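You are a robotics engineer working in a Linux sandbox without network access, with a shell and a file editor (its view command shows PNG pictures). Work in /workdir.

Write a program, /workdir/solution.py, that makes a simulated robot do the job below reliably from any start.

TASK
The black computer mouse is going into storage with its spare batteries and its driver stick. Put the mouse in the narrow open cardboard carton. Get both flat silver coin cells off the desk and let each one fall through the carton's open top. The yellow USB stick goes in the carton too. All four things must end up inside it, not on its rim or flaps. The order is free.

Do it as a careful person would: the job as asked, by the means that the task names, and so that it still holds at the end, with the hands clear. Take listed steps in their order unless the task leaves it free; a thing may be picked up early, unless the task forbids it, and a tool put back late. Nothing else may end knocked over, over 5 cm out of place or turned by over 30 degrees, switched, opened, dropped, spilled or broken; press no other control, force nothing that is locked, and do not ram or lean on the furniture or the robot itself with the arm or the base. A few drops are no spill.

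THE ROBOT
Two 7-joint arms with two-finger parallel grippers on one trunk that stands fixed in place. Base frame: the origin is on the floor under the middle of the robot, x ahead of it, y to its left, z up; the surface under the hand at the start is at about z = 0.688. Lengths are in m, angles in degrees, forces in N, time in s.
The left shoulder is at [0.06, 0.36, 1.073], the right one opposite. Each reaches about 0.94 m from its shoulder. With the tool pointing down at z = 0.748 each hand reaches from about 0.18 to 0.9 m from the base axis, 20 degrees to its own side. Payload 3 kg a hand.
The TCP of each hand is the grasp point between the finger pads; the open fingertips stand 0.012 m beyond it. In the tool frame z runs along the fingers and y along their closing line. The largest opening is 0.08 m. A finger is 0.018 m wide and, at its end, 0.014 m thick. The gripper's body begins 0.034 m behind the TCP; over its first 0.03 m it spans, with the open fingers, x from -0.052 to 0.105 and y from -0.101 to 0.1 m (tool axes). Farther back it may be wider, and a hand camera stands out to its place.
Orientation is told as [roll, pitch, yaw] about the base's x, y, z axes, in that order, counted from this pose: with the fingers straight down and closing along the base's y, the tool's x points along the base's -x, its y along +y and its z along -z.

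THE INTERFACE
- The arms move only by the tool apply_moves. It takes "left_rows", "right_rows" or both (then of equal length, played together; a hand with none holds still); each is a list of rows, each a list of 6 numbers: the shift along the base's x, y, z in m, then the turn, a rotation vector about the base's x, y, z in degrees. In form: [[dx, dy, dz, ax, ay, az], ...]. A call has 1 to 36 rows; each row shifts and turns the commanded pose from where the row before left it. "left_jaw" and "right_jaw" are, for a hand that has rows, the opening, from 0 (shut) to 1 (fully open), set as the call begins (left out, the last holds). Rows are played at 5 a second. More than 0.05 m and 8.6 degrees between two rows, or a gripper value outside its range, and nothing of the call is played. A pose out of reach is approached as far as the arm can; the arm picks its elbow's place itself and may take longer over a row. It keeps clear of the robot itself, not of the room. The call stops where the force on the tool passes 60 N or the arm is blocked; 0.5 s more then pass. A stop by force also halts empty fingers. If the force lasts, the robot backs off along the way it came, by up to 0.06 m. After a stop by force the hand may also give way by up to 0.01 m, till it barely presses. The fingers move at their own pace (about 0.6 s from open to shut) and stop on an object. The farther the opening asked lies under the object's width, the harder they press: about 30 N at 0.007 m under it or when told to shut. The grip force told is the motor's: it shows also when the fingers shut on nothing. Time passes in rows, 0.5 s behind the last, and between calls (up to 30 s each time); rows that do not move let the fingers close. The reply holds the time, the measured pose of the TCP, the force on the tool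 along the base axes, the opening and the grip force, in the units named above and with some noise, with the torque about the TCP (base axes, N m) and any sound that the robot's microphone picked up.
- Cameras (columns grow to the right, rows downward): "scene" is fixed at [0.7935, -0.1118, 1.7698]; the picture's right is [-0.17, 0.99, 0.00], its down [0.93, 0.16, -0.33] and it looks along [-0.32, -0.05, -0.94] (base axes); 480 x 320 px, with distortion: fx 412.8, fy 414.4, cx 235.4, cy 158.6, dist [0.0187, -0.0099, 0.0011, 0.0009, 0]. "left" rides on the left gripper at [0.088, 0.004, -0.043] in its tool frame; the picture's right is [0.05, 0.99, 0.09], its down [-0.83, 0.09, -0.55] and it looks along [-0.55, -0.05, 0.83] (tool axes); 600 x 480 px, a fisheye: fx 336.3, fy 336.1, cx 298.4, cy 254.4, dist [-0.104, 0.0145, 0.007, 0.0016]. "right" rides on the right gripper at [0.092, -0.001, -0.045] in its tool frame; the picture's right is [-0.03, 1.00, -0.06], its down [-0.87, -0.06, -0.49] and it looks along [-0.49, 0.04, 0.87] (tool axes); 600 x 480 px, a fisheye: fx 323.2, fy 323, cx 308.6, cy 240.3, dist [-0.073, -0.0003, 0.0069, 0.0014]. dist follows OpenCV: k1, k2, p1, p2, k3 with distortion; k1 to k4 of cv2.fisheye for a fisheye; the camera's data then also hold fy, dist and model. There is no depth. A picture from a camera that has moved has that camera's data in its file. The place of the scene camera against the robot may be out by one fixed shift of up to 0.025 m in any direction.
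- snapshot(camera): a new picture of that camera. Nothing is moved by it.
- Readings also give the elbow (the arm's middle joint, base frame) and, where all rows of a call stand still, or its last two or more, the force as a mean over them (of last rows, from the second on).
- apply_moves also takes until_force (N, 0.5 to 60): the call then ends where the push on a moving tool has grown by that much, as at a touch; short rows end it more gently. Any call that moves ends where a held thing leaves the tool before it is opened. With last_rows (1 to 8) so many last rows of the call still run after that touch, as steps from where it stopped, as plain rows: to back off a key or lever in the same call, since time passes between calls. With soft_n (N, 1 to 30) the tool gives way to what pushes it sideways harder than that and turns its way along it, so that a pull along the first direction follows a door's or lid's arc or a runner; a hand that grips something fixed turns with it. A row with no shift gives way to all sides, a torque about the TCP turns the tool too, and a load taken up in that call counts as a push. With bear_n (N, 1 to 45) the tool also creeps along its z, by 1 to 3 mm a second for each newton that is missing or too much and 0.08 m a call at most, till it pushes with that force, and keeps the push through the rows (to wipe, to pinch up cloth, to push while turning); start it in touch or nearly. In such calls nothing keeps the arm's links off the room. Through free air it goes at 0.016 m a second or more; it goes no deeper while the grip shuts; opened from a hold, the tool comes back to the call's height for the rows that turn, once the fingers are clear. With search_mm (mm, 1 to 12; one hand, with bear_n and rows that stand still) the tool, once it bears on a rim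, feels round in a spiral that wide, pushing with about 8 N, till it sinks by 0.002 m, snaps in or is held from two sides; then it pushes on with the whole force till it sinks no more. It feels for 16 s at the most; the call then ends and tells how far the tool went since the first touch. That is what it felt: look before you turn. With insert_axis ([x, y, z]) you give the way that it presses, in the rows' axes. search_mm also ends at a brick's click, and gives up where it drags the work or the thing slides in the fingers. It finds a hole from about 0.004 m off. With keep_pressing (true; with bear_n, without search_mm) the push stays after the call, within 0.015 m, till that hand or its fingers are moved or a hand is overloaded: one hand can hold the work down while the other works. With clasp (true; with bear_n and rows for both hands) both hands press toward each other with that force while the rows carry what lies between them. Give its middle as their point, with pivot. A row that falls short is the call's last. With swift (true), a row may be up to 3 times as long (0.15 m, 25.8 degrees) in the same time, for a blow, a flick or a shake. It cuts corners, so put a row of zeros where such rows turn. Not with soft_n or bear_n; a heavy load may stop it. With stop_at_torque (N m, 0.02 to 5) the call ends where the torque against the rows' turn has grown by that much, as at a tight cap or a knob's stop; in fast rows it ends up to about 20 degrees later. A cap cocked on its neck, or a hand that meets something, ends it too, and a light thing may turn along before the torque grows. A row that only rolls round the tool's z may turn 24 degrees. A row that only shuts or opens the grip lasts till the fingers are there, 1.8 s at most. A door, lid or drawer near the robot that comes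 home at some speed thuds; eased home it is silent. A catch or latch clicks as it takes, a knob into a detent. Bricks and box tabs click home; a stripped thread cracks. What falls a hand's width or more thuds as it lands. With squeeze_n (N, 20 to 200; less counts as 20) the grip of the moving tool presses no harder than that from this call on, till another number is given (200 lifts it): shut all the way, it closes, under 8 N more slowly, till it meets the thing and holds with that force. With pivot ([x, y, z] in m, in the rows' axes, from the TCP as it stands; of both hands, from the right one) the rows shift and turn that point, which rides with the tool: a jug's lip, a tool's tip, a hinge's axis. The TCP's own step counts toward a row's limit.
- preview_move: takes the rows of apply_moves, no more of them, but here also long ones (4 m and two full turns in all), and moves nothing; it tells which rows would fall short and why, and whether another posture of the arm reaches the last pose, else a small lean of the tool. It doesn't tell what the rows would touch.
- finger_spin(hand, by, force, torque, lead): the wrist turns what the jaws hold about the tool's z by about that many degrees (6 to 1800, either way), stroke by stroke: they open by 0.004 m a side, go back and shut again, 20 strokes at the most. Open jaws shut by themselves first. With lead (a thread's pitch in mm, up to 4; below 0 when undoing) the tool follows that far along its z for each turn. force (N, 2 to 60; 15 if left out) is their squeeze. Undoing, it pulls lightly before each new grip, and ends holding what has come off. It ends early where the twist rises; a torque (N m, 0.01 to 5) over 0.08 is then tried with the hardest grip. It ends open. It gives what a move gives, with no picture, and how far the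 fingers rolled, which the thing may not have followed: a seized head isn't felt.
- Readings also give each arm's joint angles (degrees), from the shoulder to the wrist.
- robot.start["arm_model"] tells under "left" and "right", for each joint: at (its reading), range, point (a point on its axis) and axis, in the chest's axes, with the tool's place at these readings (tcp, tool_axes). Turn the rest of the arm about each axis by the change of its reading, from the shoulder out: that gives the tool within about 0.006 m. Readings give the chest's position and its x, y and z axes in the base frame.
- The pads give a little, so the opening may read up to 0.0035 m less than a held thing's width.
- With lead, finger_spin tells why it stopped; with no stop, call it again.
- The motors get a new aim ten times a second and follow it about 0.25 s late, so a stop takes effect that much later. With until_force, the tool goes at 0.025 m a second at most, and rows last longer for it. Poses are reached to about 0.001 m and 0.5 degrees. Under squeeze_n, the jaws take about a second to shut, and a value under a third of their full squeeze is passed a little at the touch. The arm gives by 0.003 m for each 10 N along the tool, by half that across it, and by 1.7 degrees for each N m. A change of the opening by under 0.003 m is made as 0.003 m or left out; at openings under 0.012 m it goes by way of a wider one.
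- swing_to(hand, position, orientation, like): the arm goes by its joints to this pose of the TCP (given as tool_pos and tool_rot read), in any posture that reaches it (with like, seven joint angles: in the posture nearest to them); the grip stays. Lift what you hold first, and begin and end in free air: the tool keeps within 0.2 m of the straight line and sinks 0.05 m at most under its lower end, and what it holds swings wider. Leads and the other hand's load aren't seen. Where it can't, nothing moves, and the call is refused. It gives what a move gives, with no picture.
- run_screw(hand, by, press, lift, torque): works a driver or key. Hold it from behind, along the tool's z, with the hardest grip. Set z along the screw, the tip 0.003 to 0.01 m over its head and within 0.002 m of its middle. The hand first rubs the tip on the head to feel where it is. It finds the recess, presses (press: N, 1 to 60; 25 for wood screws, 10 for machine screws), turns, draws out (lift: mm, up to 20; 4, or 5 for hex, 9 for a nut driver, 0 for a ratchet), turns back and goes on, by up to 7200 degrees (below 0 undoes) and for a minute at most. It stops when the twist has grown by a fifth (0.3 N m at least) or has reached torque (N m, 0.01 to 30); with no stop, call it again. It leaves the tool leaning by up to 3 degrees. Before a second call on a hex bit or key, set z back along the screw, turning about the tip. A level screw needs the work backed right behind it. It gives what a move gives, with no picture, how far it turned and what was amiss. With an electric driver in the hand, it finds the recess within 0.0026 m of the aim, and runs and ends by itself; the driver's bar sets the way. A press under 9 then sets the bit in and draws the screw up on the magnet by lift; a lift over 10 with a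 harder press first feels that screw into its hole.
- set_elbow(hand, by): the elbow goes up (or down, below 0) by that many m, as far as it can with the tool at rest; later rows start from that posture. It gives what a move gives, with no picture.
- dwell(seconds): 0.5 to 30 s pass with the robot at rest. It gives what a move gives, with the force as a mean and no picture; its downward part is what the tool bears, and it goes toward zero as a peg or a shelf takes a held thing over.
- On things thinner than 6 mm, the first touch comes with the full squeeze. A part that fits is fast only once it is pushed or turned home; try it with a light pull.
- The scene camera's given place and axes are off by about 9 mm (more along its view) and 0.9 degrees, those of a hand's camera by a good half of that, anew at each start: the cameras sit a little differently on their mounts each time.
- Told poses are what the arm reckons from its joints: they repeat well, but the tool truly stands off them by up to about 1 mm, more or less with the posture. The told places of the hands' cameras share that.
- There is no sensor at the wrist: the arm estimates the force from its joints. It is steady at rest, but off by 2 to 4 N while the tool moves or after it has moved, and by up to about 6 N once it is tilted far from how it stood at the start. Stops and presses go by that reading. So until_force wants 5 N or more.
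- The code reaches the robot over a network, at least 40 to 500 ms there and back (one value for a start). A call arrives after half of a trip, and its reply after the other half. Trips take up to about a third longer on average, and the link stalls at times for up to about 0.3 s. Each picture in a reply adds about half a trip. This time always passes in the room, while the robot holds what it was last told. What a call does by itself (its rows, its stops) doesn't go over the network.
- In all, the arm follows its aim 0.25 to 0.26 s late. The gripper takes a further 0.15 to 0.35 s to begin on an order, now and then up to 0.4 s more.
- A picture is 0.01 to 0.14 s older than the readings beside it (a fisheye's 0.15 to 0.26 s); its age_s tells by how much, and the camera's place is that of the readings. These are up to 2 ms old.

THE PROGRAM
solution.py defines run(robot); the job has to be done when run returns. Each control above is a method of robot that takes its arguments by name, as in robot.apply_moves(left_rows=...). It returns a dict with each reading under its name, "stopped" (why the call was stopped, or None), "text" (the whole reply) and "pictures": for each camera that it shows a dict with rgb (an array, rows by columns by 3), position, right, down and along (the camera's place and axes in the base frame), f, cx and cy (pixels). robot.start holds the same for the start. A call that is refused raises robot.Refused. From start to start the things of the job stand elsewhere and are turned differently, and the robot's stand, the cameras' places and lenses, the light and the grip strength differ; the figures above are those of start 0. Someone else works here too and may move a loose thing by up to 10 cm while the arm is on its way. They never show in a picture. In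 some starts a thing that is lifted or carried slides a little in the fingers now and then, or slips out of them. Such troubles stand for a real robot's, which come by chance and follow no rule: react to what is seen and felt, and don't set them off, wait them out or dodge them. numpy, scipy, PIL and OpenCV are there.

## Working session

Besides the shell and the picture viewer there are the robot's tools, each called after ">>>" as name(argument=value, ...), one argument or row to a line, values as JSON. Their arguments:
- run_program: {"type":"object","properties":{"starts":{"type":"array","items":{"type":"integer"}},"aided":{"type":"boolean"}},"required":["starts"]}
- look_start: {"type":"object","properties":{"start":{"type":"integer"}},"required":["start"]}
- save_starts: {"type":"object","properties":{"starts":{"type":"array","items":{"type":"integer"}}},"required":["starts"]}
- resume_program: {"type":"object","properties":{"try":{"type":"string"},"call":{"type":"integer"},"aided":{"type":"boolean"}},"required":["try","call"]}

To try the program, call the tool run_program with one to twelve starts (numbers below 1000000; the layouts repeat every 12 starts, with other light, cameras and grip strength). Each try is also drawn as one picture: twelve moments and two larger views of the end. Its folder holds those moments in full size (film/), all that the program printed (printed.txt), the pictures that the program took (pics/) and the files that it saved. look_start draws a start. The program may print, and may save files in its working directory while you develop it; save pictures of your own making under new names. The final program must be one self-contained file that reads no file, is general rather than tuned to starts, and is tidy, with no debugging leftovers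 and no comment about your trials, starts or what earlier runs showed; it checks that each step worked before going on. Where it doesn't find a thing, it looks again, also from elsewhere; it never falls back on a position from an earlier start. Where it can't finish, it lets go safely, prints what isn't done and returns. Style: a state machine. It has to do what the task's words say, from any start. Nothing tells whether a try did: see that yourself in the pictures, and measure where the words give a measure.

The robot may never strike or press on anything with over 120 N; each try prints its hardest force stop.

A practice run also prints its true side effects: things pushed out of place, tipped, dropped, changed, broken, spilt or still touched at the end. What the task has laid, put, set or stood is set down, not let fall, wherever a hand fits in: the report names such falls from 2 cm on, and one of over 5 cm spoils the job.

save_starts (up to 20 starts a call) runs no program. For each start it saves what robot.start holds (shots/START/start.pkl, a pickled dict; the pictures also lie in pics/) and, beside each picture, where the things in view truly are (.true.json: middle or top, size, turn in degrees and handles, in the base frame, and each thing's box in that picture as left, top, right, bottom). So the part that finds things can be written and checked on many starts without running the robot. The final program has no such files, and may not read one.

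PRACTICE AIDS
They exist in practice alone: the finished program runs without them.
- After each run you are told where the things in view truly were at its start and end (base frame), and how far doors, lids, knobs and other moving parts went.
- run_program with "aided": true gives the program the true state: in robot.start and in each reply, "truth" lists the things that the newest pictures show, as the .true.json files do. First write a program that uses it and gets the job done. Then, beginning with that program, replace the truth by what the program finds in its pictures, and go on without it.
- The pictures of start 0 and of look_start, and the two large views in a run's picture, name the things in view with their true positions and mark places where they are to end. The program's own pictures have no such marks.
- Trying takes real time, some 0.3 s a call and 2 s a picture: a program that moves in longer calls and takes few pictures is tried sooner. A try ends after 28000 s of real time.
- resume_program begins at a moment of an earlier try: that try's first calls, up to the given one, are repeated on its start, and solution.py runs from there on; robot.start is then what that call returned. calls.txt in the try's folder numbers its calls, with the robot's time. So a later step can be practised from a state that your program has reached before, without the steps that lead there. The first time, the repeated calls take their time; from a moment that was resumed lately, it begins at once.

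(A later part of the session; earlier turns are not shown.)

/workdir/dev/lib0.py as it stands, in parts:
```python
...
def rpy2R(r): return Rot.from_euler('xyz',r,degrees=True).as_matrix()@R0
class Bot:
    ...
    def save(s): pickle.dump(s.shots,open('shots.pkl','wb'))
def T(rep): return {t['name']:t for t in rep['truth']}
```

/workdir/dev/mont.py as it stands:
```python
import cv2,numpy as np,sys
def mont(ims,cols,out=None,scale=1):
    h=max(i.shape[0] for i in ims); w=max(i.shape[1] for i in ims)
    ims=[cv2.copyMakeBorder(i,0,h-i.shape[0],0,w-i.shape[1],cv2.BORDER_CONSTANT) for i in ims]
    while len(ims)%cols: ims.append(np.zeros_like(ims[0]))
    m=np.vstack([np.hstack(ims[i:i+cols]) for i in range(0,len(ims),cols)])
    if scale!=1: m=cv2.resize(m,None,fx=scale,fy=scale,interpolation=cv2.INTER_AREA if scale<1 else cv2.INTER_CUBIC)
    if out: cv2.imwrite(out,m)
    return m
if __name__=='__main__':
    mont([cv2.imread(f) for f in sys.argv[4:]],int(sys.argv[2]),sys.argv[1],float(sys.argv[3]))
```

>>> run_program(
  starts=[0],
  aided=true,
)

```text
start 0: the program ran to its end; ended at 84 s after 45 calls; force stops 0; side effects: none; picture: runs/003_start0/film.png
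truly, at the start (base frame, m): mouse middle [0.517, -0.54, 0.709], turned -86.0 degrees; open game pad carton middle [0.673, 0.11, 0.787], turned 178.0 degrees; old coin cell middle [0.497, 0.098, 0.692], turned 3.0 degrees; coin cell middle [0.57, 0.117, 0.692], turned 112.0 degrees; usb stick middle [0.577, -0.029, 0.695], turned -53.0 degrees; monitor screen middle [0.824, -0.46, 0.923], turned to -0.0 degrees (shut -4.0, open 16.0); front keyboard h key middle [0.549, -0.26, 0.715], slid to -0.0 (shut 0.0, open 0.003); front keyboard n key middle [0.532, -0.27, 0.715], slid to -0.0 (shut 0.0, open 0.003); front keyboard b key middle [0.531, -0.252, 0.715], slid to -0.0 (shut 0.0, open 0.003); front keyboard j key middle [0.55, -0.278, 0.715], slid to -0.0 (shut 0.0, open 0.003); front keyboard space key middle [0.514, -0.256, 0.716], slid to -0.0 (shut 0.0, open 0.003); front keyboard y key middle [0.567, -0.255, 0.716], slid to -0.0 (shut 0.0, open 0.003); front keyboard g key middle [0.548, -0.243, 0.715], slid to -0.0 (shut 0.0, open 0.003); front keyboard u key middle [0.568, -0.272, 0.716], slid to -0.0 (shut 0.0, open 0.003); front keyboard m key middle [0.533, -0.288, 0.715], slid to -0.0 (shut 0.0, open 0.003); front keyboard v key middle [0.53, -0.235, 0.715], slid to -0.0 (shut 0.0, open 0.003)
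truly, at the end (base frame, m): mouse middle [0.517, -0.54, 0.709], turned -86.0 degrees; open game pad carton middle [0.673, 0.11, 0.787], turned 178.0 degrees; old coin cell middle [0.672, 0.115, 0.696], turned -86.0 degrees; coin cell middle [0.57, 0.117, 0.692], turned 112.0 degrees; usb stick middle [0.566, -0.086, 0.695], turned -56.0 degrees; battery tester middle [0.721, 0.27, 0.708], turned -135.0 degrees; battery tester test button middle [0.698, 0.293, 0.711], slid to -0.0 (shut 0.0, open 0.002); tester remote middle [0.59, 0.266, 0.705], turned -90.0 degrees; rear keyboard escape key middle [0.72, -0.114, 0.716], slid to -0.0 (shut 0.0, open 0.003); rear keyboard tab key middle [0.702, -0.119, 0.716], slid to -0.0 (shut 0.0, open 0.003); rear keyboard caps lock key middle [0.684, -0.121, 0.715], slid to -0.0 (shut 0.0, open 0.003); rear keyboard one key middle [0.72, -0.131, 0.716], slid to -0.0 (shut 0.0, open 0.003); rear keyboard left control key middle [0.649, -0.118, 0.716], slid to -0.0 (shut 0.0, open 0.003); front keyboard function key middle [0.519, -0.344, 0.716], slid to -0.0 (shut 0.0, open 0.003); front keyboard menu key middle [0.52, -0.366, 0.716], slid to -0.0 (shut 0.0, open 0.003); microphone gain knob middle [0.442, -0.658, 0.902], turned to 0.0 degrees (shut 0.0, open 240.0)
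truly, parts that move: monitor screen turns from -4 (shut) to 16 (open) degrees: -0 at the start, -0 to -0 on the way, -0 at the end; front keyboard h key slides from 0 (shut) to 3 (open) mm: -0 at the start, -0 to -0 on the way, -0 at the end; front keyboard n key slides from 0 (shut) to 3 (open) mm: -0 at the start, -0 to -0 on the way, -0 at the end; front keyboard b key slides from 0 (shut) to 3 (open) mm: -0 at the start, -0 to -0 on the way, -0 at the end; front keyboard j key slides from 0 (shut) to 3 (open) mm: -0 at the start, -0 to -0 on the way, -0 at the end; front keyboard space key slides from 0 (shut) to 3 (open) mm: -0 at the start, -0 to -0 on the way, -0 at the end; front keyboard y key slides from 0 (shut) to 3 (open) mm: -0 at the start, -0 to -0 on the way, -0 at the end; front keyboard g key slides from 0 (shut) to 3 (open) mm: -0 at the start, -0 to -0 on the way, -0 at the end
0]
chest position: [0.0001, -0.0, 1.0731]
chest axes: [[1.0, 0.0, 0.0], [0.0, 1.0, 0.0], [0.0, 0.0, 1.0]]
go left [0.673 0.115 1.   ] err 0.0012 [-0.1, 0.1, -89.9] None [0.2, 0.5, -2.3] 0.04 [-9.9, 27.7, 37.2, 97.1, -18.7, 61.7, -56.8]
go left [0.497 0.098 1.   ] err 0.0014 [0.0, -0.3, -0.3] None [-0.2, 0.3, 0.0] 0.036 [-3.5, -1.7, 34.5, 131.6, 1.0, 49.5, 30.1]
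go left [0.497 0.098 0.716] err 0.0006 [0.0, -0.2, -0.5] None [-0.4, -0.3, 0.3] 0.036 [10.9, 38.4, 15.0, 128.7, -34.7, 16.6, 55.7]
go left [0.497 0.098 0.691] err 0.0124 [0.0, -0.2, -0.5] stopped in row 9 (left hand): the force on the tool changed by as much as was asked; the commanded pose now lies on the row's line, as far along as the tool got [-0.6, -1.4, 1.1] 0.036 [12.1, 40.3, 13.5, 127.7, -35.4, 15.3, 56.4]
[0.4969, 0.099, 0.7034]
time: 67.7
left_tool_pos: [0.497, 0.0989, 0.7034]
left_tool_rot: [0.0, -0.2, -0.1]
left_wrist_force: [-0.1, -1.4, 1.1]
left_mean force: [-0.24, -1.39, 1.19]
left_moment: [0.27, 0.08, -0.1]
left_width: 0.0174
left_grasp_force: 17.3
left_joint angles: [12.2, 40.3, 13.4, 127.7, -35.3, 15.3, 56.7]
left_elbow: [0.315, 0.2851, 1.262]
right_tool_pos: [0.4509, -0.3495, 1.0496]
right_tool_rot: [0.0, -0.1, 0.1]
right_wrist_force: [0.8, -0.5, -1.7]
right_mean force: [0.82, -0.49, -1.62]
right_moment: [-0.07, -0.05, -0.04]
right_width: 0.0798
right_grasp_force: 0.1
right_joint angles: [5.2, -26.3, -3.5, 148.7, -1.9, 57.5, 3.0]
right_elbow: [-0.0061, -0.3711, 1.3932]
left joints allow a turn about the tool's z of: [290.0, -130.0]
chest position: [0.0001, -0.0, 1.0731]
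chest axes: [[1.0, 0.0, 0.0], [0.0, 1.0, 0.0], [0.0, 0.0, 1.0]]
go left [0.497 0.098 1.   ] err 0.0007 [0.1, -0.2, -0.1] None [-0.9, -0.6, -1.6] 0.0174 [-4.5, -2.0, 35.4, 131.7, 1.3, 49.8, 30.0]
go left [0.673 0.115 1.   ] err 0.0006 [0.3, 0.3, -89.9] None [-0.9, -2.0, -1.4] 0.0174 [-10.2, 28.0, 37.7, 97.0, -19.5, 61.4, -56.2]
go left [0.673 0.115 0.861] err 0.0011 [-0.1, 0.1, -89.9] None [-0.4, -0.1, -1.0] 0.0174 [-7.1, 39.9, 32.8, 100.4, -27.9, 48.2, -51.2]
061, -0.3711, 1.3932]
left joints allow a turn about the tool's z of: [170.0, -210.0]
chest position: [0.0001, -0.0, 1.0731]
chest axes: [[1.0, 0.0, 0.0], [0.0, 1.0, 0.0], [0.0, 0.0, 1.0]]
heard: thud
go left [0.673 0.115 1.   ] err 0.0018 [-0.2, 0.2, -90.3] None [-0.4, -1.6, -1.0] 0.0404 [-10.7, 28.2, 38.1, 96.8, -19.4, 62.0, -56.9]
go left [0.733 0.115 0.95 ] err 0.0005 [0.1, -0.2, 0.2] None [0.1, -2.8, 0.1] 0.0404 [5.8, 38.0, 18.5, 83.4, -13.2, 60.6, 27.3]
```

```bash
cd /workdir/runs/003_start0; grep -E '^go|left_width|heard' printed.txt | cut -c1-200; ls pics/*.png; cd pics; python3 /workdir/dev/mont.py /workdir/dev/a.png 3 1 $(ls *_left.png | tail -n +2)
```

```text
go right [ 0.5  -0.15  0.98] err 0.0008 [0.0, 0.3, 90.1] None [0.8, -0.1, -1.0] 0.08 [18.0, -3.0, 7.6, 136.7, 0.1, 46.3, -64.6]
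go left [0.5  0.05 0.93] err 0.0004 [0.3, -50.0, -89.9] None [0.5, -1.8, -1.0] 0.08 [25.1, 8.6, 1.9, 136.1, 82.8, 43.0, -131.7]
go left [0.5  0.03 1.05] err 0.0006 [0.0, -49.8, -90.1] None [-0.2, -1.4, -2.2] 0.08 [25.5, -3.9, 2.8, 134.3, 69.3, 46.2, -111.5]
go left [0.56 0.03 1.03] err 0.0012 [0.1, -49.9, -90.3] None [-0.7, -1.4, -1.4] 0.08 [23.5, 6.4, 1.2, 124.3, 67.9, 48.6, -113.2]
go right [ 0.5  -0.15  0.98] err 0.0005 [0.0, 0.2, 89.9] None [0.7, -0.4, -1.8] 0.0 [18.0, -3.2, 7.6, 137.0, 0.3, 46.3, -64.5]
go left [0.5  0.08 1.05] err 0.0006 [0.2, -50.0, -90.2] None [0.6, -1.9, -0.9] 0.08 [21.9, -7.3, 0.1, 137.8, 66.9, 50.5, -114.2]
go right [ 0.5  -0.15  0.98] err 0.0006 [0.0, -0.2, -0.2] None [0.6, 0.8, -0.6] 0.0798 [15.1, -3.3, 10.4, 137.0, 0.7, 46.2, 25.2]
go left [0.5  0.2  1.15] err 0.0006 [0.1, -49.9, -90.1] None [0.0, -1.9, -1.2] 0.08 [13.3, -19.2, -9.0, 135.2, 51.3, 69.0, -107.2]
go right [ 0.45 -0.35  1.05] err 0.0009 [-0.1, -0.1, 0.1] None [1.2, -0.6, -1.8] 0.0798 [5.2, -26.4, -3.5, 148.7, -1.9, 57.5, 3.1]
go left [0.55 0.1  1.05] err 0.0015 [0.1, -0.2, 0.2] None [-1.0, -1.0, -1.6] 0.08 [2.5, 2.6, 25.7, 118.7, -1.5, 58.9, 29.2]
go left [ 0.577 -0.029  1.   ] err 0.0005 [0.0, 0.2, 37.1] None [0.6, -0.8, -0.4] 0.0361 [15.7, 22.5, 24.1, 100.9, -10.3, 58.8, 80.6]
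go left [ 0.577 -0.029  0.716] err 0.0013 [-0.1, 0.1, 37.0] None [-0.2, -1.4, -1.7] 0.0361 [22.6, 51.6, 14.6, 99.1, -21.6, 32.0, 87.3]
go left [ 0.577 -0.029  0.691] err 0.0123 [0.0, 0.1, 37.0] stopped in row 9 (left hand): the force on the tool changed by as much as was asked; the commanded pose now lies on the row's line, as far al
left_width: 0.0
go left [ 0.577 -0.029  1.   ] err 0.0014 [-0.1, 0.1, 37.0] None [0.0, -0.4, -0.4] 0.0 [17.7, 21.9, 21.7, 101.2, -9.1, 58.6, 79.8]
go left [0.673 0.115 1.   ] err 0.0012 [-0.3, 0.2, -90.2] None [-1.5, -0.5, 1.3] 0.0 [-10.8, 28.7, 38.5, 96.3, -19.7, 62.3, -56.5]
go left [0.673 0.115 0.861] err 0.0003 [-0.3, 0.2, -89.9] None [-0.5, -2.0, 0.0] 0.0 [-6.4, 39.6, 31.9, 100.3, -27.0, 48.2, -51.8]
go left [0.673 0.115 1.   ] err 0.0012 [-0.1, 0.1, -89.9] None [0.2, 0.5, -2.3] 0.04 [-9.9, 27.7, 37.2, 97.1, -18.7, 61.7, -56.8]
go left [0.497 0.098 1.   ] err 0.0014 [0.0, -0.3, -0.3] None [-0.2, 0.3, 0.0] 0.036 [-3.5, -1.7, 34.5, 131.6, 1.0, 49.5, 30.1]
go left [0.497 0.098 0.716] err 0.0006 [0.0, -0.2, -0.5] None [-0.4, -0.3, 0.3] 0.036 [10.9, 38.4, 15.0, 128.7, -34.7, 16.6, 55.7]
go left [0.497 0.098 0.691] err 0.0124 [0.0, -0.2, -0.5] stopped in row 9 (left hand): the force on the tool changed by as much as was asked; the commanded pose now lies on the row's line, as far alon
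left_width: 0.0174
go left [0.497 0.098 1.   ] err 0.0007 [0.1, -0.2, -0.1] None [-0.9, -0.6, -1.6] 0.0174 [-4.5, -2.0, 35.4, 131.7, 1.3, 49.8, 30.0]
go left [0.673 0.115 1.   ] err 0.0006 [0.3, 0.3, -89.9] None [-0.9, -2.0, -1.4] 0.0174 [-10.2, 28.0, 37.7, 97.0, -19.5, 61.4, -56.2]
go left [0.673 0.115 0.861] err 0.0011 [-0.1, 0.1, -89.9] None [-0.4, -0.1, -1.0] 0.0174 [-7.1, 39.9, 32.8, 100.4, -27.9, 48.2, -51.2]
heard: thud
go left [0.673 0.115 1.   ] err 0.0018 [-0.2, 0.2, -90.3] None [-0.4, -1.6, -1.0] 0.0404 [-10.7, 28.2, 38.1, 96.8, -19.4, 62.0, -56.9]
go left [0.733 0.115 0.95 ] err 0.0005 [0.1, -0.2, 0.2] None [0.1, -2.8, 0.1] 0.0404 [5.8, 38.0, 18.5, 83.4, -13.2, 60.6, 27.3]
pics/000_left.png
pics/000_right.png
pics/000_scene.png
pics/006_left.png
pics/010_left.png
pics/013_left.png
pics/018_left.png
pics/022_left.png
pics/030_left.png
pics/034_left.png
pics/045_left.png
pics/049_left.png
pics/058_left.png
```

View /workdir/dev/a.png

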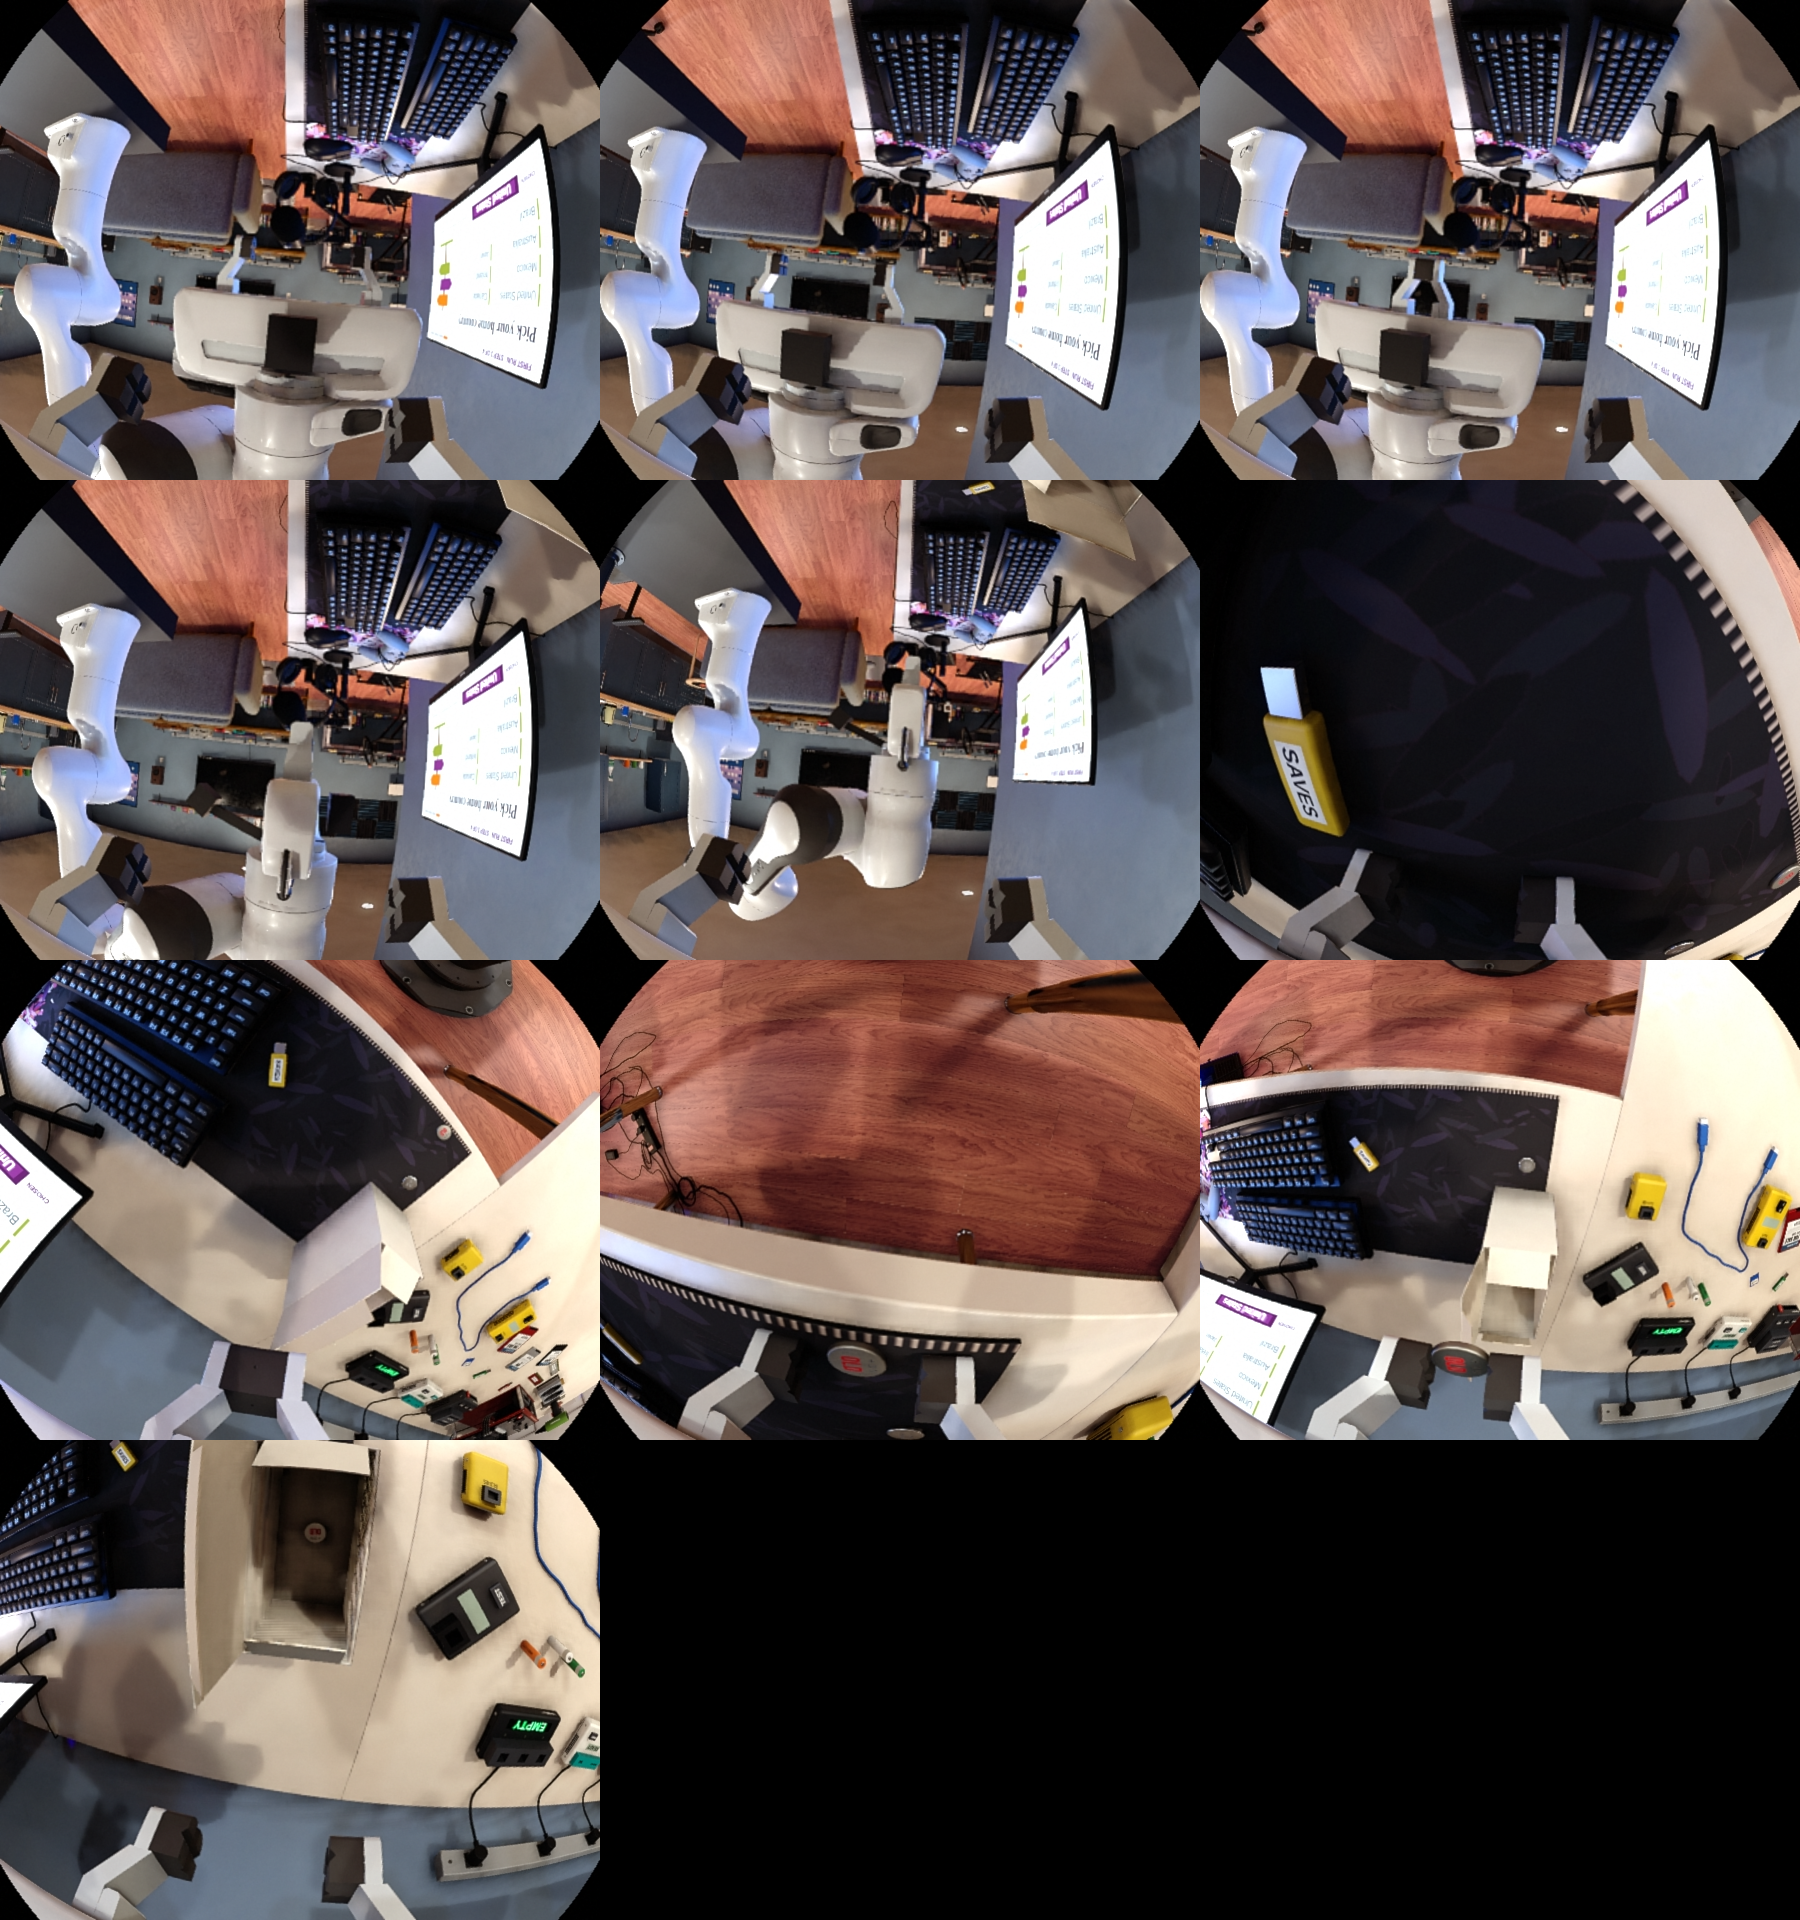

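```bash
cd /workdir; cat dev/lib0.py > solution.py; cat >> solution.py <<'E'
def both(b,tg):
    rows={h:b.rows(h,*tg[h]) for h in tg}; n=max(len(r) for r in rows.values())
    a={h+'_rows':[list(np.sum(rows[h],0)/n)]*n+[[0]*6]*2 for h in tg}
    r=b.r.apply_moves(**{k:[[float(x) for x in row] for row in v] for k,v in a.items()}); b.last=r
    for h in tg: b.p[h]=np.array(r[h+'_tool_pos']); b.R[h]=rpy2R(r[h+'_tool_rot'])
    for h in tg:
        s=b.r.snapshot(camera=h); b.shots.append((h,s['pictures'][h],{k:v for k,v in r.items()},s['truth']))
def run(robot):
    b=Bot(robot); t=T(robot.start); st=robot.start
    for h in('left','right'): b.shots.append((h,st['pictures'][h],{k:v for k,v in st.items() if k!='pictures'},st['truth']))
    c=t['open game pad carton']; m=t['mouse']; z0=m['foot_top_z'][0]
    home=dict(b.p)
    for d,r in (((0.03,0,-0.04),(0,28,0)),((-0.02,-0.07,-0.02),(0,18,50)),((-0.02,0.07,-0.02),(0,18,-50))):
        both(b,{h:(home[h]+d,rpy2R(r)) for h in home})
    cc=np.array(c['centre']); mc=np.array(m['centre'])
    u=cc[:2]-[0.06,0.36]; r=np.linalg.norm(u); u/=r; az=np.degrees(np.arctan2(u[1],u[0])); v=np.array([-u[1],u[0]])
    def L(dr,dv,z,pitch,yaw):
        rr=min(r+dr,0.72-0.004*pitch)
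        return np.r_[np.array([0.06,0.36])+u*rr+v*dv,z0+z],rpy2R([0,pitch,az+yaw])
    both(b,{'left':L(0.07,0,0.29,5,0),'right':(np.r_[mc[:2]+[-0.02,0.16],z0+0.33],rpy2R([0,15,-30]))})
    both(b,{'left':L(0,0.08,0.29,5,-45),'right':(np.r_[mc[:2]+[-0.02,0.0],z0+0.36],rpy2R([0,15,0]))})
    both(b,{'left':L(0,-0.08,0.29,5,45),'right':(np.r_[mc[:2]+[-0.18,0.10],z0+0.36],rpy2R([0,5,-20]))})
    b.save()
E
```

```text
(no output)
```

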